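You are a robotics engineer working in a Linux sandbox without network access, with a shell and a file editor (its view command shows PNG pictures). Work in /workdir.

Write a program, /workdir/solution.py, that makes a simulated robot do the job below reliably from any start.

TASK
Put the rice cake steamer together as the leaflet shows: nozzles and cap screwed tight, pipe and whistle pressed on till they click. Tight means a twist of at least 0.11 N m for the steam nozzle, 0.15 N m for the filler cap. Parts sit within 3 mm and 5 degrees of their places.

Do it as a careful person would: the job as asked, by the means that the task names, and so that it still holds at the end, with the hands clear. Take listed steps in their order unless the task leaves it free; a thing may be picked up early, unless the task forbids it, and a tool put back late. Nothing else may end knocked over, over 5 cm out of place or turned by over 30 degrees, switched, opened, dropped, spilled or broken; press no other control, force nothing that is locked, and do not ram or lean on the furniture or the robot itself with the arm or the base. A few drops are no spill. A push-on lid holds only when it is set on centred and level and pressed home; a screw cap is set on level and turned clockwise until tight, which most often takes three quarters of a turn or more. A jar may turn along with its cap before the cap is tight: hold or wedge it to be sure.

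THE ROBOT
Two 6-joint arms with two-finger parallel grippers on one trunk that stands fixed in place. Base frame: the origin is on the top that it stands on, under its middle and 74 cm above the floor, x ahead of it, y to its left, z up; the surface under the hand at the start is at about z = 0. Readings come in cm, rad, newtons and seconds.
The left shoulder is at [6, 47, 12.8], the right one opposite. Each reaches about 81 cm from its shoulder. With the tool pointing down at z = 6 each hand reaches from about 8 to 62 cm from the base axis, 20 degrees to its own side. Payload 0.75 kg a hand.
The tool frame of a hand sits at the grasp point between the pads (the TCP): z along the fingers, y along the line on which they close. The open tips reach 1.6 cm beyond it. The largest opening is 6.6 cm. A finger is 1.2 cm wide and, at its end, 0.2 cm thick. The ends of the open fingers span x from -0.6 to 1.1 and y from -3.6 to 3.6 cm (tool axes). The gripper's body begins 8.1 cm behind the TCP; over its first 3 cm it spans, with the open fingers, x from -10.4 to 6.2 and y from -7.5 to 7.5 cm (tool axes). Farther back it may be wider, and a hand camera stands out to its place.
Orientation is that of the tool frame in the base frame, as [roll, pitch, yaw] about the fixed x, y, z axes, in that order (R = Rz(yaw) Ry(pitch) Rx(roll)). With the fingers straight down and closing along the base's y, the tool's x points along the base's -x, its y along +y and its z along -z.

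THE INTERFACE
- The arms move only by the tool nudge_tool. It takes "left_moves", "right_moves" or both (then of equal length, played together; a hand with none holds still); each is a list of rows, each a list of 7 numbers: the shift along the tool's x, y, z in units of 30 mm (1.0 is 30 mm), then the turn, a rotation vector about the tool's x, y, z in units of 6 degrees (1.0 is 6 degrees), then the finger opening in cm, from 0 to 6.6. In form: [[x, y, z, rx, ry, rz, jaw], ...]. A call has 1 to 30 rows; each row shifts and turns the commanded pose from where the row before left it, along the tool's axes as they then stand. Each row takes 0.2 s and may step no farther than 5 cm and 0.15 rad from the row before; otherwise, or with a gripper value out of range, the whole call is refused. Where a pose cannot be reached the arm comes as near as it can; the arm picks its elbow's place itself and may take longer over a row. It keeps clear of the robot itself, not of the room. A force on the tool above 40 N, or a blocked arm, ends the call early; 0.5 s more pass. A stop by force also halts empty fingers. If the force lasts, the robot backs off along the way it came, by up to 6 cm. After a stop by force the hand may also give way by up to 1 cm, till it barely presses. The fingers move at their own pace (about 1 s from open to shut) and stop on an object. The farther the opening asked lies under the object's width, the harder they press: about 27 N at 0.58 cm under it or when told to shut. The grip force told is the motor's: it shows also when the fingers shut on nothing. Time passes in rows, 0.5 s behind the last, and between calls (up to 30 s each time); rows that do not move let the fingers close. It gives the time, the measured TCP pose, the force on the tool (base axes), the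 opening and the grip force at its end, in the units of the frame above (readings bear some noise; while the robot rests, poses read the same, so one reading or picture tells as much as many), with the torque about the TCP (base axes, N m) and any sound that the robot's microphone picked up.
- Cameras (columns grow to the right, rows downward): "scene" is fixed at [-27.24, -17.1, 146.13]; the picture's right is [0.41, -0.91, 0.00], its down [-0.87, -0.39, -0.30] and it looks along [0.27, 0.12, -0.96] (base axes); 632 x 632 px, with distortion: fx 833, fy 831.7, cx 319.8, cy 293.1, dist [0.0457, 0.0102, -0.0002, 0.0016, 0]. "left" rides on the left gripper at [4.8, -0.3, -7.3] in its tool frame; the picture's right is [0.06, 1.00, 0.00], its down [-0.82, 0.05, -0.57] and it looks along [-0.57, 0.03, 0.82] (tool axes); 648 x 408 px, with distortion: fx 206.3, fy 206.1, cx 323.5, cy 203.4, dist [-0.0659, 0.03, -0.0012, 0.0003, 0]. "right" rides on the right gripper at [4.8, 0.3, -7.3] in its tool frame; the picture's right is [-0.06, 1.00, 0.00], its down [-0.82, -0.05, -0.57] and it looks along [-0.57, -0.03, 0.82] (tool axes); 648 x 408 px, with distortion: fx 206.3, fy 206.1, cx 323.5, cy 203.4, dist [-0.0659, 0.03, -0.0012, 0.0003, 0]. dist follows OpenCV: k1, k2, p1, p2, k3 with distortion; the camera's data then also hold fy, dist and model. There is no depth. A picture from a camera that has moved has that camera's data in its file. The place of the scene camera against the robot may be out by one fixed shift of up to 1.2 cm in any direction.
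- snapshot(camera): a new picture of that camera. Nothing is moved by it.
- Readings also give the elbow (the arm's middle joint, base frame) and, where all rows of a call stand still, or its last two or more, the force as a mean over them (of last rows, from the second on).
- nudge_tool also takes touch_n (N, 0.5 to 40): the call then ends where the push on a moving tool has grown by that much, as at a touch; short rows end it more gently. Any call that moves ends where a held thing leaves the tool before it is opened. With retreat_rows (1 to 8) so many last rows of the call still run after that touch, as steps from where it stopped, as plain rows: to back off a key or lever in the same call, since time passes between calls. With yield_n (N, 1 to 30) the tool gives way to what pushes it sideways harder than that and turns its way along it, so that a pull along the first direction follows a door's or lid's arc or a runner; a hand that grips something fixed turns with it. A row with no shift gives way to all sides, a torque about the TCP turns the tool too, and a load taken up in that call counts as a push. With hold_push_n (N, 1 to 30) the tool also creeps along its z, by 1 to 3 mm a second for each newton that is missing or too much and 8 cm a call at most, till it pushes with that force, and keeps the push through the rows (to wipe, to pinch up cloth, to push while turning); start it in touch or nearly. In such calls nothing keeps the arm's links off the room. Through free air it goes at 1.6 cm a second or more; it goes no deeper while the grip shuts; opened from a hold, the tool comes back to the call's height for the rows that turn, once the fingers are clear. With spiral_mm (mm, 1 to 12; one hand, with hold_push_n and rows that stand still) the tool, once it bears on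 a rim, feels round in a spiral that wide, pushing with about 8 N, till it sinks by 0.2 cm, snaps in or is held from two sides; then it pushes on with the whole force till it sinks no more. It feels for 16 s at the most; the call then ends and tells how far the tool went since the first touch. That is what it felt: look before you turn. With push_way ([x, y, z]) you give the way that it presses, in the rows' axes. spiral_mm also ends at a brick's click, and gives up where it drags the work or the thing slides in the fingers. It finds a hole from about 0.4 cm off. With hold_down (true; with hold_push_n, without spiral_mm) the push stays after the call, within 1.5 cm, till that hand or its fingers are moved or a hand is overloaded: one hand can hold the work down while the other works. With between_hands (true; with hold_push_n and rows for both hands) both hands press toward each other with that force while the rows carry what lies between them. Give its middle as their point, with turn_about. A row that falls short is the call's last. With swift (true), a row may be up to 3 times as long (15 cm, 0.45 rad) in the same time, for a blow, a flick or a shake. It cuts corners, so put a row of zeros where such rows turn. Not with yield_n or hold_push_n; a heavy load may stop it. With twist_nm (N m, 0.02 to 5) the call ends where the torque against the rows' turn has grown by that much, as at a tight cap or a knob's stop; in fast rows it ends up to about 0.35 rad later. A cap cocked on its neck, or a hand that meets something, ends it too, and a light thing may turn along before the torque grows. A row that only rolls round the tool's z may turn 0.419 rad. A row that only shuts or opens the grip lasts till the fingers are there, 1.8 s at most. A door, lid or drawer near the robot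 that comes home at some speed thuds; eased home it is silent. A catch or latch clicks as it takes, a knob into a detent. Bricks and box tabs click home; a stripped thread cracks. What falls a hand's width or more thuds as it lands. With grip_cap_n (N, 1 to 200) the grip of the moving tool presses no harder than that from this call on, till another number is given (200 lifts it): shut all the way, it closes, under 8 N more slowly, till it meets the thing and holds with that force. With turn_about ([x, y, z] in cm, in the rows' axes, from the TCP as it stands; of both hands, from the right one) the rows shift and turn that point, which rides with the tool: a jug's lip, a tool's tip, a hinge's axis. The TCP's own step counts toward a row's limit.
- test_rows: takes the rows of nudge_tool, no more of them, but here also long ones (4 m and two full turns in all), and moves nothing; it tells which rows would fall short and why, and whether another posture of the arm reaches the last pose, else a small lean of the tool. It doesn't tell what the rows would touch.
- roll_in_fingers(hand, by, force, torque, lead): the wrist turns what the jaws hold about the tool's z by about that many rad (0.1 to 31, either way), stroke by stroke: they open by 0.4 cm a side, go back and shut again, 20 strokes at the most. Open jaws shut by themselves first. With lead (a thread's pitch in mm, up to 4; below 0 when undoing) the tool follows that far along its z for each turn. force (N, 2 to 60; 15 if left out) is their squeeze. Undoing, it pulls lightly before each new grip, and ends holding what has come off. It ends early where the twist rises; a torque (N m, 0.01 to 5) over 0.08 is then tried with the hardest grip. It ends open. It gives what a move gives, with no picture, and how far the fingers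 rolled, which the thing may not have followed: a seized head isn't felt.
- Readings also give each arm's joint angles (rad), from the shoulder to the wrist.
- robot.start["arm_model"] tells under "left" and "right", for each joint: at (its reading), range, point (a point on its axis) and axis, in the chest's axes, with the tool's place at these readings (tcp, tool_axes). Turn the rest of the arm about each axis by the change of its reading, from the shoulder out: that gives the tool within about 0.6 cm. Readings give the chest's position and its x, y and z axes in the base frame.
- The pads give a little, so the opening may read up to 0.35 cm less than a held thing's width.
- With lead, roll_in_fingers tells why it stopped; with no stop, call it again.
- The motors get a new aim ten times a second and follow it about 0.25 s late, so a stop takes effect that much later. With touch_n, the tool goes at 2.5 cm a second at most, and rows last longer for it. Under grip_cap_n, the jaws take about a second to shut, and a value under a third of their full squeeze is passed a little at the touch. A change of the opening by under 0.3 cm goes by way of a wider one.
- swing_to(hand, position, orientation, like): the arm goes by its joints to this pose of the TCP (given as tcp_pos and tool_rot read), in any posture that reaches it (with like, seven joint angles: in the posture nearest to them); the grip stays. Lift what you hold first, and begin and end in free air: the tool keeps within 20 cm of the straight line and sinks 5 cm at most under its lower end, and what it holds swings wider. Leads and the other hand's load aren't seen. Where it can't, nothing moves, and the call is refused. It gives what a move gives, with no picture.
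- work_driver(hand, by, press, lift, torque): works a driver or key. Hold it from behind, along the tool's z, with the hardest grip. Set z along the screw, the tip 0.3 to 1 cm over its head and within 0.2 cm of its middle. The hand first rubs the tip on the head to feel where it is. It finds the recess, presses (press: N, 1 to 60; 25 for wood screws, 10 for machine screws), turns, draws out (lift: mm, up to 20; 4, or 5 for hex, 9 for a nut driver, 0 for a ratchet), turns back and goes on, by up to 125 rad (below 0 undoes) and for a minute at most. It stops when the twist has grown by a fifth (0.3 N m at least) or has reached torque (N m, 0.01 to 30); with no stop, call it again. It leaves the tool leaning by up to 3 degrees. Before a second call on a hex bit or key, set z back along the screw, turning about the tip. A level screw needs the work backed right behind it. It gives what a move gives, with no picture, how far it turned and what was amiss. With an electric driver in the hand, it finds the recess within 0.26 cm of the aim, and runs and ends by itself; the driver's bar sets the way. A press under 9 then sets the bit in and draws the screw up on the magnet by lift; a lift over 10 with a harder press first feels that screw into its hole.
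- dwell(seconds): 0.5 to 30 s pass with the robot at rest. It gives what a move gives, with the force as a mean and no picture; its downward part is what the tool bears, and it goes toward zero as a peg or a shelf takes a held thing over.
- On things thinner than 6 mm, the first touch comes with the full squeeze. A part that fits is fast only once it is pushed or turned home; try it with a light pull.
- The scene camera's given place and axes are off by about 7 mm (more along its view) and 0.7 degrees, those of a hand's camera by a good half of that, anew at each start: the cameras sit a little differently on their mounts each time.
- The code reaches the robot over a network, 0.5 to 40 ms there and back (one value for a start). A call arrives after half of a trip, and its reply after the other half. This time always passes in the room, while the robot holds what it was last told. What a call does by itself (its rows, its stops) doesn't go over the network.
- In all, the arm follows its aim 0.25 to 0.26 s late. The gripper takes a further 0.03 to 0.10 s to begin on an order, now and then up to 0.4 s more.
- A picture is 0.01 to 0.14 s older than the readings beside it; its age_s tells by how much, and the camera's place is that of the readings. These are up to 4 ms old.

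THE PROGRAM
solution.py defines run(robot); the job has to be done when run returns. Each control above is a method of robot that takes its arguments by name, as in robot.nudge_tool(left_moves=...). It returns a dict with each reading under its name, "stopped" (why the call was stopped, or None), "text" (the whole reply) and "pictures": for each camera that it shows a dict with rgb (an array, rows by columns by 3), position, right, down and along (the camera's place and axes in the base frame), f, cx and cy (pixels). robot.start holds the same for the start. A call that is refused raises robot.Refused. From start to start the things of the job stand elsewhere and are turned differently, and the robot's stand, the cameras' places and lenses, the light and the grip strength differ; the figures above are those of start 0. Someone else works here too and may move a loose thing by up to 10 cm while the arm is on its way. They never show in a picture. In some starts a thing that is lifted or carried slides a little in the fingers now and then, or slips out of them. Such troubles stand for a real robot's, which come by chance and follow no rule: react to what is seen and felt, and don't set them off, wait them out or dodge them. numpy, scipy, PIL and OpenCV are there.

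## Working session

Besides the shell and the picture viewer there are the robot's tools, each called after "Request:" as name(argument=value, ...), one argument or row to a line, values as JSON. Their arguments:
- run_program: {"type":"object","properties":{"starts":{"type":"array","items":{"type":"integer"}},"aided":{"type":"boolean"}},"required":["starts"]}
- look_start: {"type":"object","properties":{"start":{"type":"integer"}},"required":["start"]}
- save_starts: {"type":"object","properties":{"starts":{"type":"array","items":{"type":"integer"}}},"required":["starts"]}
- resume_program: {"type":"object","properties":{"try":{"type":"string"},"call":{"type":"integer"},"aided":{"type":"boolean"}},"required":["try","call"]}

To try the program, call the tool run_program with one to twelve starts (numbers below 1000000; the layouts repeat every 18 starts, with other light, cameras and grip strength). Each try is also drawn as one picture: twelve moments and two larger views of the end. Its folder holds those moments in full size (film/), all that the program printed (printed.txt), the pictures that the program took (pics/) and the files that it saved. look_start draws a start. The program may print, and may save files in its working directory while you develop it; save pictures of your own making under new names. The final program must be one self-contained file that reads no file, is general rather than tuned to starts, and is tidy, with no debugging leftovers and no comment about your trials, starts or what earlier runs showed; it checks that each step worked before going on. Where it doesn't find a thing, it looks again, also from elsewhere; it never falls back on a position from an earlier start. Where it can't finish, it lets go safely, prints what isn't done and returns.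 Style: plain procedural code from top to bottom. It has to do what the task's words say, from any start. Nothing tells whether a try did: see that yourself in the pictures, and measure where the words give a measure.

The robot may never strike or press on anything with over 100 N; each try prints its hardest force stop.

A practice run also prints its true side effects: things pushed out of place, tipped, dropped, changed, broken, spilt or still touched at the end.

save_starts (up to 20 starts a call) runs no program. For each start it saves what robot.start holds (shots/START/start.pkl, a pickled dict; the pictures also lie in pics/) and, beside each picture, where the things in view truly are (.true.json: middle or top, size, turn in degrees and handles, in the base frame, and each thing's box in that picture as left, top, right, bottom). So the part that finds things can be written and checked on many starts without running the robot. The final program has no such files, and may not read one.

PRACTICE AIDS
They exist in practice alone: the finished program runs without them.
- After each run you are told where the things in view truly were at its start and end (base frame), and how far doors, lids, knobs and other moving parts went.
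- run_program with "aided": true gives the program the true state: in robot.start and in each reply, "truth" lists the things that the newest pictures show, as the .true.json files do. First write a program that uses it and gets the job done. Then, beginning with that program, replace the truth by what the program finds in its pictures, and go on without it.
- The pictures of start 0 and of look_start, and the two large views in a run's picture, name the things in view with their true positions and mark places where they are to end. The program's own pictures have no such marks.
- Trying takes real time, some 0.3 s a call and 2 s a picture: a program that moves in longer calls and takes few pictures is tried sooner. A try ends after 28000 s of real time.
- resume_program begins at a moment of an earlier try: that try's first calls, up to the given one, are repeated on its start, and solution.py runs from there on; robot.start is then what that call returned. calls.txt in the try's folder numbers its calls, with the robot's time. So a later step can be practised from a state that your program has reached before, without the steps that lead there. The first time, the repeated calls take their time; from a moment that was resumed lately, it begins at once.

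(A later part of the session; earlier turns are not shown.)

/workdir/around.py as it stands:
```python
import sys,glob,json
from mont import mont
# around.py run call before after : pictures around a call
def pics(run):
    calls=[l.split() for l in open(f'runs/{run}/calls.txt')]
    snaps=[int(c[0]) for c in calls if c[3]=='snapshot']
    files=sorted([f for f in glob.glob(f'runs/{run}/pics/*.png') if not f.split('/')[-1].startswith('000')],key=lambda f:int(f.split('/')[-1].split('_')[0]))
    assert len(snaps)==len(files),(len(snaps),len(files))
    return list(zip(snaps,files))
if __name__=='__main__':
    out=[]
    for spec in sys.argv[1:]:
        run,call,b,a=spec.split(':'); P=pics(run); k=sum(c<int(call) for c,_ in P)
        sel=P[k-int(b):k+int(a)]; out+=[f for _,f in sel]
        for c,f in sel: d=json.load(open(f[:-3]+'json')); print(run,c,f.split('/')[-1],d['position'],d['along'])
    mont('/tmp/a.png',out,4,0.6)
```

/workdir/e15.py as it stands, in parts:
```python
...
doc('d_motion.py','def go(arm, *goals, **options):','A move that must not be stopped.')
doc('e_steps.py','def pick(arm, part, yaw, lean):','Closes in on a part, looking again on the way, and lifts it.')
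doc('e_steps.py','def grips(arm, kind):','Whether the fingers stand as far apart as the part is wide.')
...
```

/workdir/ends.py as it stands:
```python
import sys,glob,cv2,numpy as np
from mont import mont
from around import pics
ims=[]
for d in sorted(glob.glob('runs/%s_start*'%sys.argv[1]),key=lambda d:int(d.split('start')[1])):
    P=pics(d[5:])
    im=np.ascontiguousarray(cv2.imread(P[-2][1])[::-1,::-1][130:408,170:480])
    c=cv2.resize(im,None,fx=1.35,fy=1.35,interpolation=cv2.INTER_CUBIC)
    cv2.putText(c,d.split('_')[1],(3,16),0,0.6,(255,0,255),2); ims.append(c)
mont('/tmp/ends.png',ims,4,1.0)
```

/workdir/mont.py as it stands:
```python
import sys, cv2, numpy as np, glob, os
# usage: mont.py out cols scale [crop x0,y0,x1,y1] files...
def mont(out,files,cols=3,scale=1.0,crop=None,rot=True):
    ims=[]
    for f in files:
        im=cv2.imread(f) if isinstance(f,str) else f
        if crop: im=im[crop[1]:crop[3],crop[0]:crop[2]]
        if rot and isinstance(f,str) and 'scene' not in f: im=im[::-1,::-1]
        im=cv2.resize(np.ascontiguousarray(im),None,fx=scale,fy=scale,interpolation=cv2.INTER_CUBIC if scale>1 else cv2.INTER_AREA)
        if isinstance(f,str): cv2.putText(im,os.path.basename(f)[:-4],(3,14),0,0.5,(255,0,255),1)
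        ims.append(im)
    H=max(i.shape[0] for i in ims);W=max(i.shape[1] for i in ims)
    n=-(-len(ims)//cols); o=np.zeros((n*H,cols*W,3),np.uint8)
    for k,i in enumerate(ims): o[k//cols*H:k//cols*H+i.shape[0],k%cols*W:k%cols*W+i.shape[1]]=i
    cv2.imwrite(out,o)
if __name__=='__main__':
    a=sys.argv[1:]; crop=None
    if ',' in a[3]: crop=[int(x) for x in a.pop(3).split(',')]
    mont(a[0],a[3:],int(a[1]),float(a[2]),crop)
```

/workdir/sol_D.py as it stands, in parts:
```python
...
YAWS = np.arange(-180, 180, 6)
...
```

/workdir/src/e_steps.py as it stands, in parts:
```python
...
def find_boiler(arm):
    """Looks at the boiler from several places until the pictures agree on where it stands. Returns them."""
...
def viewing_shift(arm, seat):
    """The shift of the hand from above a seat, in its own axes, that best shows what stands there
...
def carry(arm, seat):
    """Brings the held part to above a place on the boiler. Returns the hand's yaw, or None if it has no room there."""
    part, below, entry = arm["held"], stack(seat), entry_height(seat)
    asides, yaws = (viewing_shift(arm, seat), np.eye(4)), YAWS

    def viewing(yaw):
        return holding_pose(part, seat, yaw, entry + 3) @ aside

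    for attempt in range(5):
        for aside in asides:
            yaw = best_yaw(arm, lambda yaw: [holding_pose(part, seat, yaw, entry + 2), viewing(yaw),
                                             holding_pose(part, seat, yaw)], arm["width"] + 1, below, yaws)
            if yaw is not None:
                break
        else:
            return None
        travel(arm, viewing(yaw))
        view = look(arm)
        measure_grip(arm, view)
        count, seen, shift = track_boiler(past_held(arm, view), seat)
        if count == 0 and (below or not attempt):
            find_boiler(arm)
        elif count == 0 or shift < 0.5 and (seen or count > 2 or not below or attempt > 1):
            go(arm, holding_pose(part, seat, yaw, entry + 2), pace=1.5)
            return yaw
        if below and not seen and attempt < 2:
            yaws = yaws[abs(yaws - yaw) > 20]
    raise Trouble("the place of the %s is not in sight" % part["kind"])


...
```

```bash
cd /workdir && python3 t96.py
```

```text
11
810 (2, np.False_, np.float64(0.2583848376488221)) [12.07  8.26  8.42]
813 (4, np.False_, np.float64(0.06444660294133848)) [12.09  8.23  8.42]
813 (4, np.False_, np.float64(0.00048538947372445015)) [12.09  8.23  8.42]
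819 (2, np.False_, np.float64(0.1064957718454969)) [12.23  8.28  8.42]
822 (4, np.False_, np.float64(0.059161229726519125)) [12.11  8.24  8.42]
828 (2, np.False_, np.float64(0.058403832275435524)) [12.12  8.27  8.42]
831 (4, np.False_, np.float64(0.0668284279932887)) [12.11  8.24  8.42]
801 (array([12.45,  7.7 ,  8.42]), array([0.42, 0.86, 0.62])) | plain fit [12.18  8.23] q 0.58 free 0.99 colour [0.49]
804 (array([12.18,  8.23,  8.42]), array([0.61, 1.  , 0.38])) | plain fit [12.18  8.23] q 0.60 free 1.00 colour [0.38]
807 (array([12.83,  7.9 ,  8.42]), array([0.35, 0.83, 0.4 ])) | plain fit [12.15  8.24] q 0.57 free 1.00 colour [0.07]
816 (array([12.45,  7.67,  8.42]), array([0.3 , 0.92, 0.5 ])) | plain fit [12.18  8.22] q 0.55 free 0.99 colour [0.39]
825 (array([12.81,  7.77,  8.42]), array([0.37, 0.83, 0.43])) | plain fit [12.16  8.23] q 0.57 free 1.00 colour [0.1]
836 (array([12.54,  7.83,  8.42]), array([0.38, 0.89, 0.38])) | plain fit [12.17  8.22] q 0.58 free 1.00 colour [0.08]
839 (array([12.18,  8.22,  8.42]), array([0.57, 0.98, 0.31])) | plain fit [12.18  8.22] q 0.57 free 0.98 colour [0.31]
```

```bash
cd /workdir && rm -rf src_v9 && cp -r src src_v9 && python3 - <<'E'
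from dev.ed import *
sub('e_steps.py',
 ('''    """Brings the held part to above a place on the boiler. Returns the hand's yaw, or None if it has no room there."""
''','''    """Brings the held part to above a place on the boiler. Returns the hand's yaw, or None if it has no room there.
    If nothing shows from there time and again, as in glare, it goes by the boiler as just seen from elsewhere."""
'''),
 ('''    asides, yaws = (viewing_shift(arm, seat), np.eye(4)), YAWS
''','''    asides, yaws, blind = (viewing_shift(arm, seat), np.eye(4)), YAWS, 0
'''),
 ('''        if count == 0 and (below or not attempt):
            find_boiler(arm)
        elif count == 0 or shift < 0.5''','''        blind = 0 if count else blind + 1
        if 0 < blind < (3 if below else 2):
            find_boiler(arm)
        elif blind or shift < 0.5'''))
E
python3 final.py && cp solution.py sol_E.py && md5sum solution.py && diff sol_D.py sol_E.py
```

```text
1676 lines; over 120: []
03d834b24d4110884e2a2287cfc6543f  solution.py
1296c1296,1297
<     """Brings the held part to above a place on the boiler. Returns the hand's yaw, or None if it has no room there."""
---
>     """Brings the held part to above a place on the boiler. Returns the hand's yaw, or None if it has no room there.
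>     If nothing shows from there time and again, as in glare, it goes by the boiler as just seen from elsewhere."""
1298c1299
<     asides, yaws = (viewing_shift(arm, seat), np.eye(4)), YAWS
---
>     asides, yaws, blind = (viewing_shift(arm, seat), np.eye(4)), YAWS, 0
1315c1316,1317
<         if count == 0 and (below or not attempt):
---
>         blind = 0 if count else blind + 1
>         if 0 < blind < (3 if below else 2):
1317c1319
<         elif count == 0 or shift < 0.5 and (seen or count > 2 or not below or attempt > 1):
---
>         elif blind or shift < 0.5 and (seen or count > 2 or not below or attempt > 1):
```

Request:
run_program(
  starts=[135,136,137,138,139,140,142,143,144,145,146,147],
)

```text
start 135: the program ran to its end; ended at 1504 s after 865 calls; force stops 0; side effects: none; picture: runs/057_start135/film.png
truly, at the start (base frame, cm): boiler middle [17.3, 3.0, 5.1], turned -93.0 degrees; bamboo mould middle [26.1, 35.7, 4.3], turned 89.0 degrees; mould lid middle [26.0, 27.7, 2.4], turned 89.0 degrees; bamboo mould middle [18.7, 35.8, 4.3], turned 89.0 degrees; mould lid middle [18.6, 27.8, 2.4], turned 89.0 degrees; bamboo mould middle [11.6, 35.5, 4.3], turned 82.0 degrees; mould lid middle [11.2, 27.9, 2.4], turned 89.0 degrees; bamboo mould middle [4.0, 32.1, 4.3], turned 107.0 degrees; mould lid middle [3.8, 28.0, 2.4], turned 89.0 degrees; sealing ring middle [4.5, -30.1, 1.9], turned 91.0 degrees; steam nozzle middle [26.6, -21.7, 2.1], turned 91.0 degrees; steam nozzle middle [19.2, -21.8, 2.1], turned 91.0 degrees; steam nozzle middle [11.8, -22.0, 2.1], turned 91.0 degrees; steam nozzle middle [4.4, -22.1, 2.1], turned 91.0 degrees; filler cap middle [11.9, -30.0, 1.8], turned 91.0 degrees; whistle pipe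 middle [26.7, -29.7, 4.1], turned 91.0 degrees
truly, at the end (base frame, cm): boiler middle [17.3, 2.9, 5.1], turned -93.0 degrees; bamboo mould middle [13.3, -6.9, 13.1], turned 35.0 degrees; mould lid middle [13.2, -6.8, 17.4], turned 41.0 degrees; bamboo mould middle [13.7, -0.2, 13.1], turned 80.0 degrees; mould lid middle [13.6, -0.1, 17.4], turned 107.0 degrees; bamboo mould middle [14.0, 6.3, 13.1], turned 89.0 degrees; mould lid middle [13.9, 6.3, 17.4], turned 101.0 degrees; bamboo mould middle [14.4, 13.0, 13.1], turned -46.0 degrees; mould lid middle [14.3, 13.1, 17.4], turned 125.0 degrees; sealing ring middle [21.6, 9.3, 8.7], turned -152.0 degrees; steam nozzle middle [14.4, 13.0, 9.7], turned 156.0 degrees; steam nozzle middle [14.1, 6.4, 9.7], turned 121.0 degrees; steam nozzle middle [13.7, -0.2, 9.7], turned 50.0 degrees; steam nozzle middle [13.3, -6.8, 9.7], turned 42.0 degrees; filler cap middle [21.6, 9.3, 9.9], turned 163.0 degrees; whistle pipe middle [20.9, -3.9, 11.7], turned 109.0 degrees
Trouble: the left hand was stopped on its way (stopped in row 15 (left hand): the held thing left the tool; the commanded pose is now the measured one)

start 136: the program ran to its end; ended at 1608 s after 940 calls; force stops 0; side effects: none; picture: runs/057_start136/film.png
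truly, at the start (base frame, cm): boiler middle [16.8, 2.5, 5.1], turned -89.0 degrees; bamboo mould middle [28.3, 35.7, 4.3], turned 89.0 degrees; mould lid middle [28.2, 27.7, 2.4], turned 89.0 degrees; bamboo mould middle [20.9, 35.8, 4.3], turned 89.0 degrees; mould lid middle [20.8, 27.8, 2.4], turned 89.0 degrees; bamboo mould middle [13.5, 35.9, 4.3], turned 89.0 degrees; mould lid middle [13.4, 27.9, 2.4], turned 89.0 degrees; bamboo mould middle [8.5, 32.4, 4.3], turned 84.0 degrees; mould lid middle [6.0, 28.0, 2.4], turned 89.0 degrees; sealing ring middle [5.8, -29.9, 1.9], turned 92.0 degrees; steam nozzle middle [27.6, -20.9, 2.1], turned 92.0 degrees; steam nozzle middle [20.2, -21.2, 2.1], turned 92.0 degrees; steam nozzle middle [12.8, -21.5, 2.1], turned 92.0 degrees; steam nozzle middle [5.4, -21.9, 2.1], turned 92.0 degrees; filler cap middle [13.2, -29.5, 1.8], turned 92.0 degrees; whistle pipe middle [27.9, -28.9, 4.1], turned 92.0 degrees
truly, at the end (base frame, cm): boiler middle [17.5, 2.3, 5.1], turned -91.0 degrees; bamboo mould middle [13.9, -7.5, 13.1], turned 62.0 degrees; mould lid middle [14.0, -7.5, 17.4], turned 48.0 degrees; bamboo mould middle [13.9, -0.9, 13.1], turned 72.0 degrees; mould lid middle [13.9, -1.0, 17.4], turned 113.0 degrees; bamboo mould middle [14.1, 5.7, 13.1], turned 77.0 degrees; mould lid middle [14.2, 5.6, 17.4], turned 89.0 degrees; bamboo mould middle [14.4, 12.2, 13.1], turned 99.0 degrees; mould lid middle [14.5, 12.2, 17.4], turned 113.0 degrees; sealing ring middle [21.6, 8.7, 8.7], turned -58.0 degrees; steam nozzle middle [14.3, 12.2, 9.7], turned 164.0 degrees; steam nozzle middle [14.2, 5.6, 9.7], turned 123.0 degrees; steam nozzle middle [14.0, -1.0, 9.7], turned 89.0 degrees; steam nozzle middle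 [13.8, -7.6, 9.7], turned 45.0 degrees; filler cap middle [21.6, 8.7, 9.9], turned 18.0 degrees; whistle pipe middle [21.3, -4.4, 11.7], turned 78.0 degrees
Trouble: the ring does not show at its place
Trouble: the right hand was stopped on its way (stopped in row 5 (right hand): the held thing left the tool; the commanded pose is now the measured one)
Trouble: the nozzle is not where it was

start 137: the program ran to its end; ended at 1466 s after 849 calls; force stops 0; side effects: none; picture: runs/057_start137/film.png
truly, at the start (base frame, cm): boiler middle [16.3, -1.3, 5.1], turned -94.0 degrees; bamboo mould middle [28.2, 30.6, 4.3], turned 82.0 degrees; mould lid middle [27.0, 22.6, 2.4], turned 82.0 degrees; bamboo mould middle [20.8, 31.6, 4.3], turned 82.0 degrees; mould lid middle [19.7, 23.7, 2.4], turned 82.0 degrees; bamboo mould middle [13.5, 32.6, 4.3], turned 82.0 degrees; mould lid middle [12.4, 24.7, 2.4], turned 82.0 degrees; bamboo mould middle [6.2, 33.7, 4.3], turned 82.0 degrees; mould lid middle [5.1, 25.8, 2.4], turned 82.0 degrees; sealing ring middle [6.3, -34.1, 1.9], turned 91.0 degrees; steam nozzle middle [28.3, -25.7, 2.1], turned 91.0 degrees; steam nozzle middle [20.9, -25.8, 2.1], turned 91.0 degrees; steam nozzle middle [13.5, -26.0, 2.1], turned 91.0 degrees; steam nozzle middle [6.1, -26.1, 2.1], turned 91.0 degrees; filler cap middle [13.7, -34.0, 1.8], turned 91.0 degrees; whistle pipe middle [28.4, -33.7, 4.1], turned 91.0 degrees
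truly, at the end (base frame, cm): boiler middle [16.5, -1.2, 5.1], turned -95.0 degrees; bamboo mould middle [12.2, -10.7, 13.1], turned 22.0 degrees; mould lid middle [12.3, -10.7, 17.4], turned 46.0 degrees; bamboo mould middle [12.8, -4.1, 13.1], turned 53.0 degrees; mould lid middle [12.8, -4.0, 17.4], turned 106.0 degrees; bamboo mould middle [13.4, 2.4, 13.1], turned 93.0 degrees; mould lid middle [13.5, 2.4, 17.4], turned 94.0 degrees; bamboo mould middle [14.0, 9.0, 13.1], turned 129.0 degrees; mould lid middle [14.1, 9.1, 17.4], turned 113.0 degrees; sealing ring middle [21.0, 5.0, 8.7], turned 168.0 degrees; steam nozzle middle [14.0, 8.9, 9.7], turned 132.0 degrees; steam nozzle middle [13.4, 2.4, 9.7], turned 65.0 degrees; steam nozzle middle [12.8, -4.2, 9.7], turned 109.0 degrees; steam nozzle middle [12.2, -10.8, 9.7], turned 44.0 degrees; filler cap middle [21.0, 5.0, 9.9], turned -31.0 degrees; whistle pipe middle [19.8, -8.2, 11.7], turned 4.0 degrees
Trouble: the cap is not where it was
Trouble: the mould did not go home

start 138: the program ran to its end; ended at 1362 s after 810 calls; force stops 0; side effects: none; picture: runs/057_start138/film.png
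truly, at the start (base frame, cm): boiler middle [17.5, -3.3, 5.1], turned -91.0 degrees; bamboo mould middle [24.3, 31.2, 4.3], turned 86.0 degrees; mould lid middle [23.7, 23.2, 2.4], turned 86.0 degrees; bamboo mould middle [16.9, 31.7, 4.3], turned 86.0 degrees; mould lid middle [16.4, 23.7, 2.4], turned 86.0 degrees; bamboo mould middle [9.5, 32.2, 4.3], turned 86.0 degrees; mould lid middle [9.0, 24.2, 2.4], turned 86.0 degrees; bamboo mould middle [2.1, 32.6, 4.3], turned 86.0 degrees; mould lid middle [1.6, 24.7, 2.4], turned 86.0 degrees; sealing ring middle [4.1, -34.1, 1.9], turned 92.0 degrees; steam nozzle middle [26.0, -25.5, 2.1], turned 92.0 degrees; steam nozzle middle [18.6, -25.7, 2.1], turned 92.0 degrees; steam nozzle middle [11.2, -25.9, 2.1], turned 92.0 degrees; steam nozzle middle [3.8, -26.1, 2.1], turned 92.0 degrees; filler cap middle [11.5, -33.9, 1.8], turned 92.0 degrees; whistle pipe middle [26.2, -33.5, 4.1], turned 92.0 degrees
truly, at the end (base frame, cm): boiler middle [17.2, -3.0, 5.1], turned -90.0 degrees; bamboo mould middle [13.8, -12.9, 13.1], turned 129.0 degrees; mould lid middle [13.8, -12.8, 17.4], turned 62.0 degrees; bamboo mould middle [13.8, -6.2, 13.1], turned -6.0 degrees; mould lid middle [13.8, -6.2, 17.4], turned 93.0 degrees; bamboo mould middle [13.7, 0.3, 13.1], turned 110.0 degrees; mould lid middle [13.7, 0.2, 17.4], turned 146.0 degrees; bamboo mould middle [13.7, 6.8, 13.1], turned 155.0 degrees; mould lid middle [13.7, 6.8, 17.4], turned 152.0 degrees; sealing ring middle [21.2, 3.7, 8.7], turned 151.0 degrees; steam nozzle middle [13.8, 6.9, 9.7], turned 123.0 degrees; steam nozzle middle [13.8, 0.3, 9.7], turned 68.0 degrees; steam nozzle middle [13.8, -6.3, 9.7], turned 44.0 degrees; steam nozzle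 middle [13.8, -12.9, 9.7], turned 43.0 degrees; filler cap middle [21.2, 3.6, 9.9], turned -132.0 degrees; whistle pipe middle [21.2, -9.6, 11.7], turned 13.0 degrees

start 139: the program ran to its end; ended at 1442 s after 819 calls; force stops 0; side effects: none; picture: runs/057_start139/film.png
truly, at the start (base frame, cm): boiler middle [16.2, 3.9, 5.1], turned -95.0 degrees; bamboo mould middle [27.3, 35.9, 4.3], turned 92.0 degrees; mould lid middle [27.6, 27.9, 2.4], turned 92.0 degrees; bamboo mould middle [19.9, 35.6, 4.3], turned 92.0 degrees; mould lid middle [20.2, 27.6, 2.4], turned 92.0 degrees; bamboo mould middle [12.5, 35.3, 4.3], turned 92.0 degrees; mould lid middle [12.8, 27.4, 2.4], turned 92.0 degrees; bamboo mould middle [5.7, 33.8, 4.3], turned 78.0 degrees; mould lid middle [5.4, 27.1, 2.4], turned 92.0 degrees; sealing ring middle [5.1, -28.5, 1.9], turned 86.0 degrees; steam nozzle middle [27.8, -22.0, 2.1], turned 86.0 degrees; steam nozzle middle [20.4, -21.5, 2.1], turned 86.0 degrees; steam nozzle middle [13.0, -21.0, 2.1], turned 86.0 degrees; steam nozzle middle [5.6, -20.5, 2.1], turned 86.0 degrees; filler cap middle [12.5, -29.0, 1.8], turned 86.0 degrees; whistle pipe middle [27.2, -30.0, 4.1], turned 86.0 degrees
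truly, at the end (base frame, cm): boiler middle [16.9, 4.4, 5.1], turned -96.0 degrees; bamboo mould middle [12.5, -5.0, 13.1], turned 32.0 degrees; mould lid middle [12.5, -4.9, 17.4], turned 50.0 degrees; bamboo mould middle [13.2, 1.4, 13.1], turned 58.0 degrees; mould lid middle [13.2, 1.5, 17.4], turned 104.0 degrees; bamboo mould middle [13.8, 7.9, 13.1], turned -153.0 degrees; mould lid middle [13.9, 8.0, 17.4], turned 110.0 degrees; bamboo mould middle [14.5, 14.7, 13.1], turned 116.0 degrees; mould lid middle [14.4, 14.7, 17.4], turned 146.0 degrees; sealing ring middle [21.5, 10.6, 8.7], turned -149.0 degrees; steam nozzle middle [14.5, 14.6, 9.7], turned 144.0 degrees; steam nozzle middle [13.8, 8.0, 9.7], turned 99.0 degrees; steam nozzle middle [13.2, 1.5, 9.7], turned 36.0 degrees; steam nozzle middle [12.5, -5.1, 9.7], turned 32.0 degrees; filler cap middle [21.5, 10.6, 9.9], turned 141.0 degrees; whistle pipe middle [20.2, -2.6, 11.7], turned 68.0 degrees

start 140: the program ran to its end; ended at 1419 s after 770 calls; force stops 0; side effects: none; picture: runs/057_start140/film.png
truly, at the start (base frame, cm): boiler middle [14.0, 2.2, 5.1], turned -89.0 degrees; bamboo mould middle [24.0, 34.7, 4.3], turned 94.0 degrees; mould lid middle [24.5, 26.7, 2.4], turned 94.0 degrees; bamboo mould middle [16.6, 34.2, 4.3], turned 94.0 degrees; mould lid middle [17.1, 26.2, 2.4], turned 94.0 degrees; bamboo mould middle [9.2, 33.7, 4.3], turned 94.0 degrees; mould lid middle [9.8, 25.7, 2.4], turned 94.0 degrees; bamboo mould middle [1.8, 33.2, 4.3], turned 94.0 degrees; mould lid middle [2.4, 25.2, 2.4], turned 94.0 degrees; sealing ring middle [6.2, -28.0, 1.9], turned 90.0 degrees; steam nozzle middle [28.4, -20.0, 2.1], turned 90.0 degrees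; steam nozzle middle [21.0, -20.0, 2.1], turned 90.0 degrees; steam nozzle middle [13.6, -20.0, 2.1], turned 90.0 degrees; steam nozzle middle [6.2, -20.0, 2.1], turned 90.0 degrees; filler cap middle [13.6, -28.0, 1.8], turned 90.0 degrees; whistle pipe middle [28.4, -28.0, 4.1], turned 90.0 degrees
truly, at the end (base frame, cm): boiler middle [14.1, 2.2, 5.1], turned -90.0 degrees; bamboo mould middle [10.7, -7.7, 13.1], turned 64.0 degrees; mould lid middle [10.7, -7.6, 17.4], turned 46.0 degrees; bamboo mould middle [10.6, -1.0, 13.1], turned 112.0 degrees; mould lid middle [10.7, -1.1, 17.4], turned 15.0 degrees; bamboo mould middle [10.7, 5.6, 13.1], turned -134.0 degrees; mould lid middle [10.7, 5.5, 17.4], turned 123.0 degrees; bamboo mould middle [10.7, 12.1, 13.1], turned 164.0 degrees; mould lid middle [10.7, 12.0, 17.4], turned 165.0 degrees; sealing ring middle [18.0, 8.8, 8.7], turned 39.0 degrees; steam nozzle middle [10.6, 12.1, 9.7], turned 160.0 degrees; steam nozzle middle [10.7, 5.5, 9.7], turned 147.0 degrees; steam nozzle middle [10.7, -1.1, 9.7], turned 49.0 degrees; steam nozzle middle [10.7, -7.7, 9.7], turned 44.0 degrees; filler cap middle [18.0, 8.9, 9.9], turned 86.0 degrees; whistle pipe middle [18.1, -4.3, 11.7], turned 9.0 degrees

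start 142: the program ran to its end; ended at 1471 s after 862 calls; force stops 0; side effects: none; picture: runs/057_start142/film.png
truly, at the start (base frame, cm): boiler middle [15.5, -2.0, 5.1], turned -88.0 degrees; bamboo mould middle [24.1, 30.4, 4.3], turned 83.0 degrees; mould lid middle [23.2, 22.5, 2.4], turned 83.0 degrees; bamboo mould middle [16.8, 31.3, 4.3], turned 83.0 degrees; mould lid middle [15.8, 23.3, 2.4], turned 83.0 degrees; bamboo mould middle [9.4, 32.1, 4.3], turned 83.0 degrees; mould lid middle [8.5, 24.2, 2.4], turned 83.0 degrees; bamboo mould middle [2.1, 33.0, 4.3], turned 83.0 degrees; mould lid middle [1.1, 25.0, 2.4], turned 83.0 degrees; sealing ring middle [3.3, -34.2, 1.9], turned 88.0 degrees; steam nozzle middle [25.7, -26.8, 2.1], turned 88.0 degrees; steam nozzle middle [18.3, -26.6, 2.1], turned 88.0 degrees; steam nozzle middle [10.9, -26.4, 2.1], turned 88.0 degrees; steam nozzle middle [3.6, -26.2, 2.1], turned 88.0 degrees; filler cap middle [10.7, -34.4, 1.8], turned 88.0 degrees; whistle pipe middle [25.5, -34.8, 4.1], turned 88.0 degrees
truly, at the end (base frame, cm): boiler middle [15.8, -1.7, 5.1], turned -89.0 degrees; bamboo mould middle [12.6, -11.6, 13.1], turned 6.0 degrees; mould lid middle [12.6, -11.6, 17.4], turned 66.0 degrees; bamboo mould middle [12.4, -5.0, 13.1], turned -11.0 degrees; mould lid middle [12.5, -4.9, 17.4], turned 66.0 degrees; bamboo mould middle [12.3, 1.6, 13.1], turned 76.0 degrees; mould lid middle [12.4, 1.6, 17.4], turned 107.0 degrees; bamboo mould middle [12.3, 8.2, 13.1], turned 127.0 degrees; mould lid middle [12.4, 8.2, 17.4], turned 120.0 degrees; sealing ring middle [19.7, 4.9, 8.7], turned -88.0 degrees; steam nozzle middle [12.2, 8.1, 9.7], turned 112.0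 degrees; steam nozzle middle [12.3, 1.5, 9.7], turned 77.0 degrees; steam nozzle middle [12.4, -5.1, 9.7], turned 106.0 degrees; steam nozzle middle [12.5, -11.7, 9.7], turned 40.0 degrees; filler cap middle [19.7, 4.9, 9.9], turned -126.0 degrees; whistle pipe middle [19.9, -8.3, 11.7], turned 137.0 degrees
Trouble: the right hand was stopped on its way (stopped in row 9 (right hand): the held thing left the tool; the commanded pose is now the measured one)

start 143: the program ran to its end; ended at 1482 s after 884 calls; force stops 0; side effects: none; picture: runs/057_start143/film.png
truly, at the start (base frame, cm): boiler middle [18.2, 2.3, 5.1], turned -91.0 degrees; bamboo mould middle [26.4, 34.7, 4.3], turned 89.0 degrees; mould lid middle [26.4, 26.7, 2.4], turned 89.0 degrees; bamboo mould middle [19.0, 34.8, 4.3], turned 89.0 degrees; mould lid middle [19.0, 26.8, 2.4], turned 89.0 degrees; bamboo mould middle [11.6, 34.9, 4.3], turned 89.0 degrees; mould lid middle [11.6, 26.9, 2.4], turned 89.0 degrees; bamboo mould middle [4.7, 33.8, 4.3], turned 79.0 degrees; mould lid middle [4.2, 26.9, 2.4], turned 89.0 degrees; sealing ring middle [4.3, -30.6, 1.9], turned 96.0 degrees; steam nozzle middle [25.6, -20.4, 2.1], turned 96.0 degrees; steam nozzle middle [18.2, -21.1, 2.1], turned 96.0 degrees; steam nozzle middle [10.9, -21.9, 2.1], turned 96.0 degrees; steam nozzle middle [3.5, -22.7, 2.1], turned 96.0 degrees; filler cap middle [11.7, -29.9, 1.8], turned 96.0 degrees; whistle pipe middle [26.4, -28.3, 4.1], turned 96.0 degrees
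truly, at the end (base frame, cm): boiler middle [18.0, 2.6, 5.1], turned -91.0 degrees; bamboo mould middle [14.4, -7.2, 13.1], turned 48.0 degrees; mould lid middle [14.3, -7.2, 17.4], turned 53.0 degrees; bamboo mould middle [14.6, -0.6, 13.1], turned -179.0 degrees; mould lid middle [14.6, -0.5, 17.4], turned 65.0 degrees; bamboo mould middle [14.7, 6.1, 13.1], turned 137.0 degrees; mould lid middle [14.7, 6.1, 17.4], turned 131.0 degrees; bamboo mould middle [14.9, 12.6, 13.1], turned 139.0 degrees; mould lid middle [14.8, 12.7, 17.4], turned 155.0 degrees; sealing ring middle [22.2, 9.1, 8.7], turned -153.0 degrees; steam nozzle middle [14.9, 12.6, 9.7], turned 154.0 degrees; steam nozzle middle [14.7, 6.0, 9.7], turned 125.0 degrees; steam nozzle middle [14.6, -0.6, 9.7], turned 66.0 degrees; steam nozzle middle [14.4, -7.2, 9.7], turned 48.0 degrees; filler cap middle [22.2, 9.1, 9.9], turned 177.0 degrees; whistle pipe middle [21.9, -4.1, 11.7], turned 115.0 degrees

start 144: the program ran to its end; ended at 1381 s after 771 calls; force stops 0; side effects: none; picture: runs/057_start144/film.png
truly, at the start (base frame, cm): boiler middle [18.2, -1.2, 5.1], turned -88.0 degrees; bamboo mould middle [25.2, 30.8, 4.3], turned 83.0 degrees; mould lid middle [24.2, 22.9, 2.4], turned 83.0 degrees; bamboo mould middle [17.9, 31.7, 4.3], turned 83.0 degrees; mould lid middle [16.9, 23.8, 2.4], turned 83.0 degrees; bamboo mould middle [10.5, 32.6, 4.3], turned 83.0 degrees; mould lid middle [9.5, 24.7, 2.4], turned 83.0 degrees; bamboo mould middle [3.2, 33.5, 4.3], turned 83.0 degrees; mould lid middle [2.2, 25.6, 2.4], turned 83.0 degrees; sealing ring middle [4.8, -33.0, 1.9], turned 86.0 degrees; steam nozzle middle [27.5, -26.6, 2.1], turned 86.0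 degrees; steam nozzle middle [20.2, -26.1, 2.1], turned 86.0 degrees; steam nozzle middle [12.8, -25.6, 2.1], turned 86.0 degrees; steam nozzle middle [5.4, -25.0, 2.1], turned 86.0 degrees; filler cap middle [12.2, -33.5, 1.8], turned 86.0 degrees; whistle pipe middle [27.0, -34.6, 4.1], turned 86.0 degrees
truly, at the end (base frame, cm): boiler middle [18.1, -1.1, 5.1], turned -87.0 degrees; bamboo mould middle [15.2, -11.1, 13.1], turned 5.0 degrees; mould lid middle [15.1, -11.0, 17.4], turned 53.0 degrees; bamboo mould middle [14.9, -4.6, 13.1], turned 29.0 degrees; mould lid middle [14.8, -4.6, 17.4], turned 119.0 degrees; bamboo mould middle [14.6, 2.1, 13.1], turned 77.0 degrees; mould lid middle [14.6, 2.1, 17.4], turned 107.0 degrees; bamboo mould middle [14.3, 8.7, 13.1], turned 126.0 degrees; mould lid middle [14.2, 8.8, 17.4], turned 161.0 degrees; sealing ring middle [21.8, 5.7, 8.7], turned -83.0 degrees; steam nozzle middle [14.3, 8.6, 9.7], turned 124.0 degrees; steam nozzle middle [14.9, -4.5, 9.7], turned 56.0 degrees; steam nozzle middle [15.2, -11.1, 9.7], turned 37.0 degrees; filler cap middle [21.8, 5.7, 9.9], turned -146.0 degrees; whistle pipe middle [22.4, -7.5, 11.7], turned 13.0 degrees; whistle middle [22.4, -7.5, 15.3], turned 104.0 degrees

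start 145: the program ran to its end; ended at 1440 s after 808 calls; force stops 0; side effects: none; picture: runs/057_start145/film.png
truly, at the start (base frame, cm): boiler middle [18.5, 2.5, 5.1], turned -94.0 degrees; bamboo mould middle [26.9, 36.5, 4.3], turned 93.0 degrees; mould lid middle [27.3, 28.5, 2.4], turned 93.0 degrees; bamboo mould middle [19.5, 36.1, 4.3], turned 93.0 degrees; mould lid middle [19.9, 28.1, 2.4], turned 93.0 degrees; bamboo mould middle [12.1, 35.6, 4.3], turned 93.0 degrees; mould lid middle [12.6, 27.7, 2.4], turned 93.0 degrees; bamboo mould middle [5.6, 33.2, 4.3], turned 76.0 degrees; mould lid middle [5.2, 27.2, 2.4], turned 93.0 degrees; sealing ring middle [6.0, -29.6, 1.9], turned 94.0 degrees; steam nozzle middle [27.6, -20.1, 2.1], turned 94.0 degrees; steam nozzle middle [20.2, -20.6, 2.1], turned 94.0 degrees; steam nozzle middle [12.8, -21.1, 2.1], turned 94.0 degrees; steam nozzle middle [5.4, -21.6, 2.1], turned 94.0 degrees; filler cap middle [13.4, -29.1, 1.8], turned 94.0 degrees; whistle pipe middle [28.1, -28.1, 4.1], turned 94.0 degrees
truly, at the end (base frame, cm): boiler middle [18.8, 2.5, 5.1], turned -95.0 degrees; bamboo mould middle [14.5, -7.0, 13.1], turned 53.0 degrees; mould lid middle [14.5, -7.0, 17.4], turned 51.0 degrees; bamboo mould middle [15.2, -0.4, 13.1], turned 75.0 degrees; mould lid middle [15.2, -0.4, 17.4], turned 63.0 degrees; bamboo mould middle [15.7, 6.1, 13.1], turned 119.0 degrees; mould lid middle [15.8, 6.2, 17.4], turned 130.0 degrees; bamboo mould middle [16.2, 12.6, 13.1], turned 177.0 degrees; mould lid middle [16.3, 12.7, 17.4], turned 153.0 degrees; sealing ring middle [23.3, 8.7, 8.7], turned -154.0 degrees; steam nozzle middle [16.2, 12.7, 9.7], turned 97.0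 degrees; steam nozzle middle [15.7, 6.1, 9.7], turned 123.0 degrees; steam nozzle middle [15.1, -0.5, 9.7], turned 46.0 degrees; steam nozzle middle [14.5, -7.0, 9.7], turned 40.0 degrees; filler cap middle [23.3, 8.7, 9.9], turned 174.0 degrees; whistle pipe middle [22.2, -4.4, 11.7], turned 86.0 degrees
Trouble: the mould is not where it was

start 146: the program ran to its end; ended at 1446 s after 822 calls; force stops 0; side effects: none; picture: runs/057_start146/film.png
truly, at the start (base frame, cm): boiler middle [17.7, 2.1, 5.1], turned -90.0 degrees; bamboo mould middle [27.6, 33.4, 4.3], turned 85.0 degrees; mould lid middle [26.9, 25.4, 2.4], turned 85.0 degrees; bamboo mould middle [20.3, 34.1, 4.3], turned 85.0 degrees; mould lid middle [19.5, 26.1, 2.4], turned 85.0 degrees; bamboo mould middle [12.9, 34.8, 4.3], turned 85.0 degrees; mould lid middle [12.2, 26.8, 2.4], turned 85.0 degrees; bamboo mould middle [6.8, 33.2, 4.3], turned 78.0 degrees; mould lid middle [4.8, 27.5, 2.4], turned 85.0 degrees; sealing ring middle [3.7, -28.5, 1.9], turned 90.0 degrees; steam nozzle middle [25.9, -20.5, 2.1], turned 90.0 degrees; steam nozzle middle [18.5, -20.5, 2.1], turned 90.0 degrees; steam nozzle middle [11.1, -20.5, 2.1], turned 90.0 degrees; steam nozzle middle [3.7, -20.5, 2.1], turned 90.0 degrees; filler cap middle [11.1, -28.5, 1.8], turned 90.0 degrees; whistle pipe middle [25.9, -28.5, 4.1], turned 90.0 degrees
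truly, at the end (base frame, cm): boiler middle [17.7, 2.1, 5.1], turned -90.0 degrees; bamboo mould middle [14.3, -7.8, 13.1], turned 66.0 degrees; mould lid middle [14.4, -7.8, 17.4], turned 49.0 degrees; bamboo mould middle [14.3, -1.3, 13.1], turned 87.0 degrees; mould lid middle [14.3, -1.4, 17.4], turned 73.0 degrees; bamboo mould middle [14.4, 5.4, 13.1], turned 78.0 degrees; mould lid middle [14.4, 5.4, 17.4], turned 132.0 degrees; bamboo mould middle [14.3, 11.9, 13.1], turned 100.0 degrees; mould lid middle [14.3, 11.9, 17.4], turned 151.0 degrees; sealing ring middle [21.7, 8.8, 8.7], turned -59.0 degrees; steam nozzle middle [14.2, 12.0, 9.7], turned 121.0 degrees; steam nozzle middle [14.3, 5.4, 9.7], turned 97.0 degrees; steam nozzle middle [14.3, -1.2, 9.7], turned 49.0 degrees; steam nozzle middle [14.3, -7.8, 9.7], turned 42.0 degrees; filler cap middle [21.7, 8.7, 9.9], turned 4.0 degrees; whistle pipe middle [21.7, -4.5, 11.7], turned 121.0 degrees

start 147: the program ran to its end; ended at 1485 s after 831 calls; force stops 0; side effects: none; picture: runs/057_start147/film.png
truly, at the start (base frame, cm): boiler middle [16.7, 2.5, 5.1], turned -84.0 degrees; bamboo mould middle [26.2, 34.8, 4.3], turned 89.0 degrees; mould lid middle [26.1, 26.8, 2.4], turned 89.0 degrees; bamboo mould middle [18.8, 34.9, 4.3], turned 89.0 degrees; mould lid middle [18.7, 26.9, 2.4], turned 89.0 degrees; bamboo mould middle [11.4, 35.0, 4.3], turned 89.0 degrees; mould lid middle [11.3, 27.0, 2.4], turned 89.0 degrees; bamboo mould middle [4.8, 33.0, 4.3], turned 73.0 degrees; mould lid middle [3.9, 27.2, 2.4], turned 89.0 degrees; sealing ring middle [3.7, -28.5, 1.9], turned 90.0 degrees; steam nozzle middle [25.9, -20.5, 2.1], turned 90.0 degrees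; steam nozzle middle [18.5, -20.5, 2.1], turned 90.0 degrees; steam nozzle middle [11.1, -20.5, 2.1], turned 90.0 degrees; steam nozzle middle [3.7, -20.5, 2.1], turned 90.0 degrees; filler cap middle [11.1, -28.5, 1.8], turned 90.0 degrees; whistle pipe middle [25.9, -28.5, 4.1], turned 90.0 degrees
truly, at the end (base frame, cm): boiler middle [16.6, 2.3, 5.1], turned -84.0 degrees; bamboo mould middle [14.3, -7.8, 13.1], turned 57.0 degrees; mould lid middle [14.3, -7.7, 17.4], turned 54.0 degrees; bamboo mould middle [13.6, -1.3, 13.1], turned -84.0 degrees; mould lid middle [13.7, -1.3, 17.4], turned 64.0 degrees; bamboo mould middle [12.8, 5.2, 13.1], turned 126.0 degrees; mould lid middle [12.7, 5.2, 17.4], turned 137.0 degrees; bamboo mould middle [12.1, 11.8, 13.1], turned -53.0 degrees; mould lid middle [12.1, 11.9, 17.4], turned 161.0 degrees; sealing ring middle [19.8, 9.4, 8.7], turned -59.0 degrees; steam nozzle middle [12.1, 11.8, 9.7], turned 161.0 degrees; steam nozzle middle [12.8, 5.2, 9.7], turned 97.0 degrees; steam nozzle middle [13.6, -1.3, 9.7], turned 40.0 degrees; steam nozzle middle [14.3, -7.9, 9.7], turned 48.0 degrees; filler cap middle [19.8, 9.4, 9.9], turned 7.0 degrees; whistle pipe middle [21.3, -3.8, 11.7], turned 79.0 degrees
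Trouble: the cap is not where it was
```

```bash
cd /workdir && md5sum solution.py sol_E.py && wc -l solution.py && python3 ends.py 057 && ls runs | tail -15
```

```text
03d834b24d4110884e2a2287cfc6543f  solution.py
03d834b24d4110884e2a2287cfc6543f  sol_E.py
1676 solution.py
055_start133
055_start134
055_start141
057_start135
057_start136
057_start137
057_start138
057_start139
057_start140
057_start142
057_start143
057_start144
057_start145
057_start146
057_start147
```

View /tmp/ends.png

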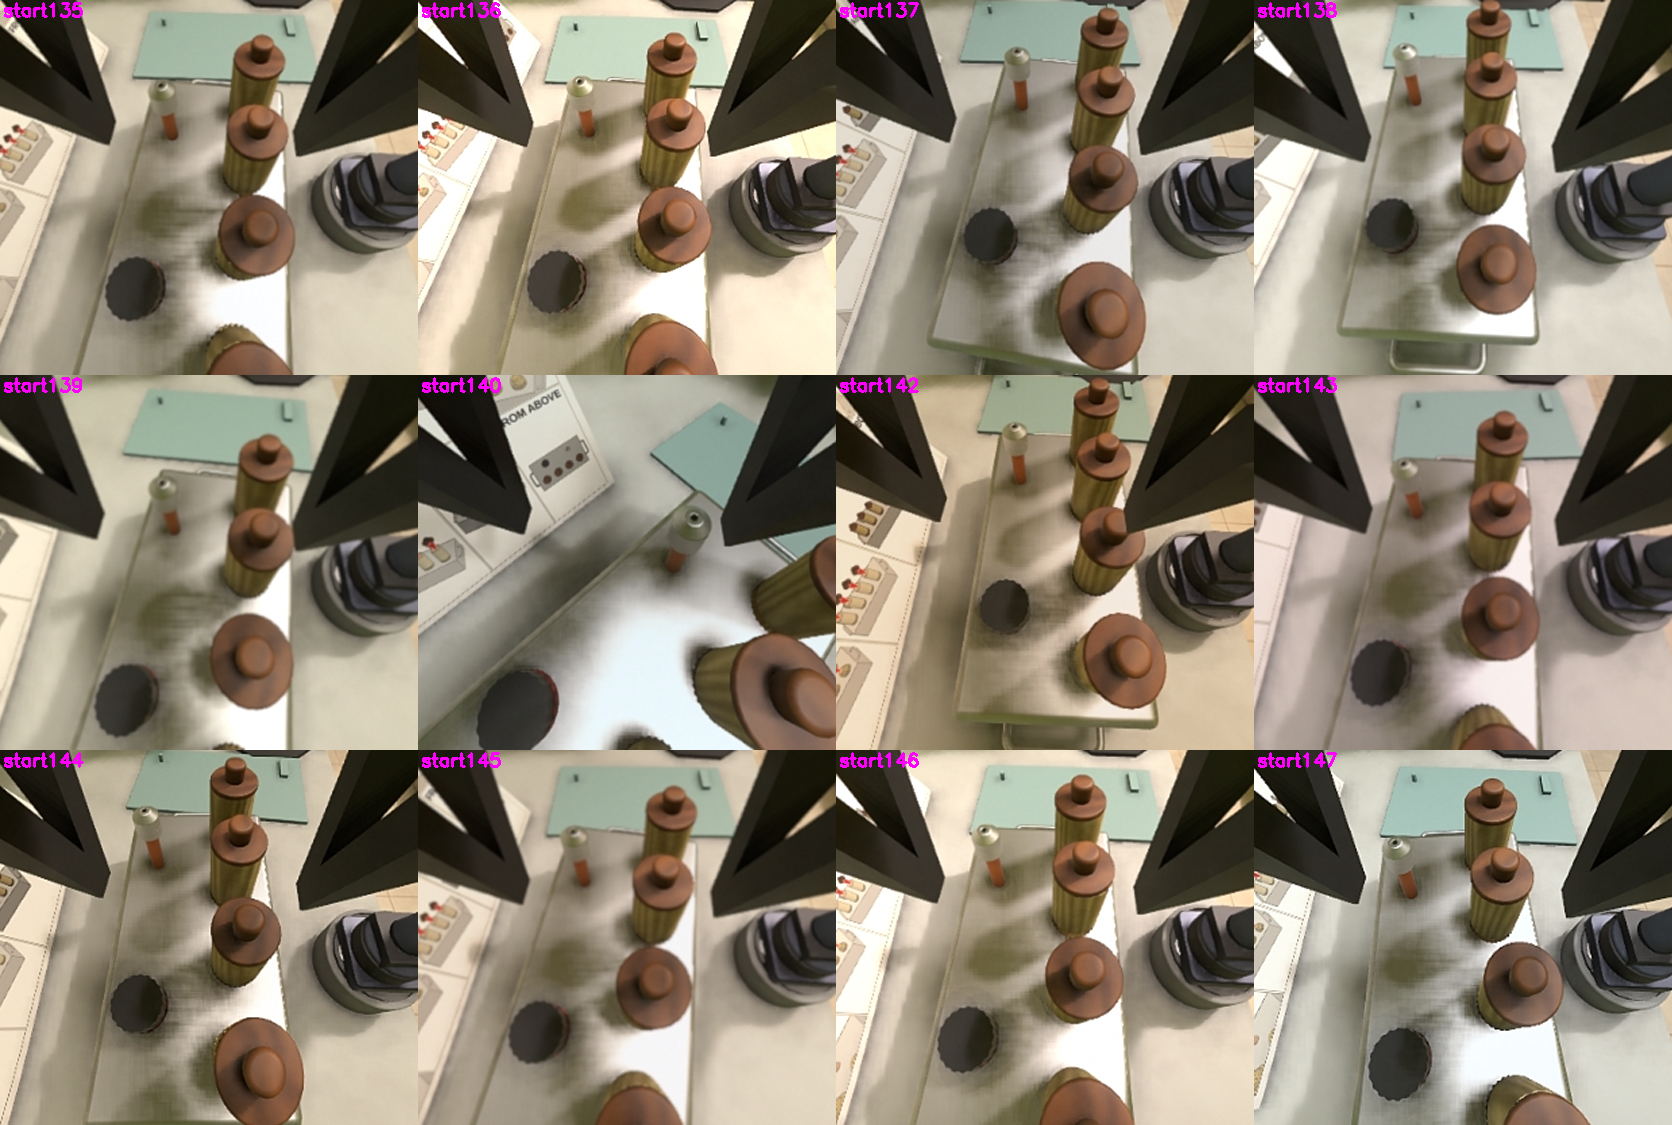

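```bash
cd /workdir && cat ends.py && cat runs/057_start137/printed.txt && echo ---- && cat runs/057_start136/printed.txt
```

```text
import sys,glob,cv2,numpy as np
from mont import mont
from around import pics
ims=[]
for d in sorted(glob.glob('runs/%s_start*'%sys.argv[1]),key=lambda d:int(d.split('start')[1])):
    P=pics(d[5:])
    im=np.ascontiguousarray(cv2.imread(P[-2][1])[::-1,::-1][130:408,170:480])
    c=cv2.resize(im,None,fx=1.35,fy=1.35,interpolation=cv2.INTER_CUBIC)
    cv2.putText(c,d.split('_')[1],(3,16),0,0.6,(255,0,255),2); ims.append(c)
mont('/tmp/ends.png',ims,4,1.0)
Trouble: the cap is not where it was
Trouble: the mould did not go home
----
Trouble: the ring does not show at its place
Trouble: the right hand was stopped on its way (stopped in row 5 (right hand): the held thing left the tool; the commanded pose is now the measured one)
Trouble: the nozzle is not where it was
```

```bash
cd /workdir && cat around.py && ls runs/057_start137 && grep -n "did not go home" -B32 -A14 solution.py | head -150
```

```text
import sys,glob,json
from mont import mont
# around.py run call before after : pictures around a call
def pics(run):
    calls=[l.split() for l in open(f'runs/{run}/calls.txt')]
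    snaps=[int(c[0]) for c in calls if c[3]=='snapshot']
    files=sorted([f for f in glob.glob(f'runs/{run}/pics/*.png') if not f.split('/')[-1].startswith('000')],key=lambda f:int(f.split('/')[-1].split('_')[0]))
    assert len(snaps)==len(files),(len(snaps),len(files))
    return list(zip(snaps,files))
if __name__=='__main__':
    out=[]
    for spec in sys.argv[1:]:
        run,call,b,a=spec.split(':'); P=pics(run); k=sum(c<int(call) for c,_ in P)
        sel=P[k-int(b):k+int(a)]; out+=[f for _,f in sel]
        for c,f in sel: d=json.load(open(f[:-3]+'json')); print(run,c,f.split('/')[-1],d['position'],d['along'])
    mont('/tmp/a.png',out,4,0.6)
calls.txt
film
film.png
pics
printed.txt
solution.py
1347-            down = (-tool_now(arm)[2, :3]).tolist()
1348-            still = {arm["hand"] + "_moves": [[0] * 7] * 3}
1349-            note(call("nudge_tool", **still, hold_push_n=3, spiral_mm=3, push_way=down))
1350-            aim_afresh(arm)
1351-            if not clicked():
1352-                measure_grip(arm, look(arm), pushed=True)
1353-        if entered() or clicked():
1354-            return
1355-        go(arm, holding_pose(part, seat, yaw, entry + 1), pace=0.6)
1356-        hover(arm, seat, yaw, pushed=True)
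1357-    raise Trouble("the %s does not go on" % part["kind"])
1358-
1359-
1360-def lower(arm, seat, yaw):
1361-    """Lowers the held part onto a seat; one that clicks is pressed as hard as the grip allows."""
1362-    part = arm["held"]
1363-    kind = part["kind"]
1364-    clicks = kind in CLICKING and bool(stack(seat))
1365-    hover(arm, seat, yaw)
1366-    world["heard"] = ""
1367-    if kind in SNUG and stack(seat):
1368-        engage(arm, seat, yaw)
1369-    tips = apply(holding_pose(part, seat, yaw), finger(1, arm["width"]))[:, 2].min()
1370-    up = max(-0.15, DECK + 0.15 - tips)
1371-    for push in (1, 4, 8) if clicks else (1,):
1372-        if not clicked():
1373-            go(arm, holding_pose(part, seat, yaw, up), pace=0.3, push=push)
1374-    if clicks and clicked():
1375-        return
1376-    measure_grip(arm, look(arm), pushed=True)
1377-    tilt = norm((tool_now(arm) @ part["grip"])[:2, 2])
1378-    if held_foot(arm)[2] > seat[2] + max(up, 0) + (0.7 if clicks else 0.35) or tilt > 0.12:
1379:        raise Trouble("the %s did not go home" % kind)
1380-
1381-
1382-def clicked():
1383-    return "snap" in world["heard"] or "click" in world["heard"]
1384-
1385-
1386-def press(fitting):
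1387-    """Presses on the top of a part with the fingertips, ever harder until it clicks."""
1388-    kind, seat = fitting["kind"], fitting["seat"]
1389-    arm = nearest_arm(fitting)
1390-
1391-    def pose_at(yaw, up):
1392-        return frame(foot_of(fitting) + [0, 0, height(kind) + up], pointing(yaw)) @ frame([-0.35, 0, -1.55])
1393-
```

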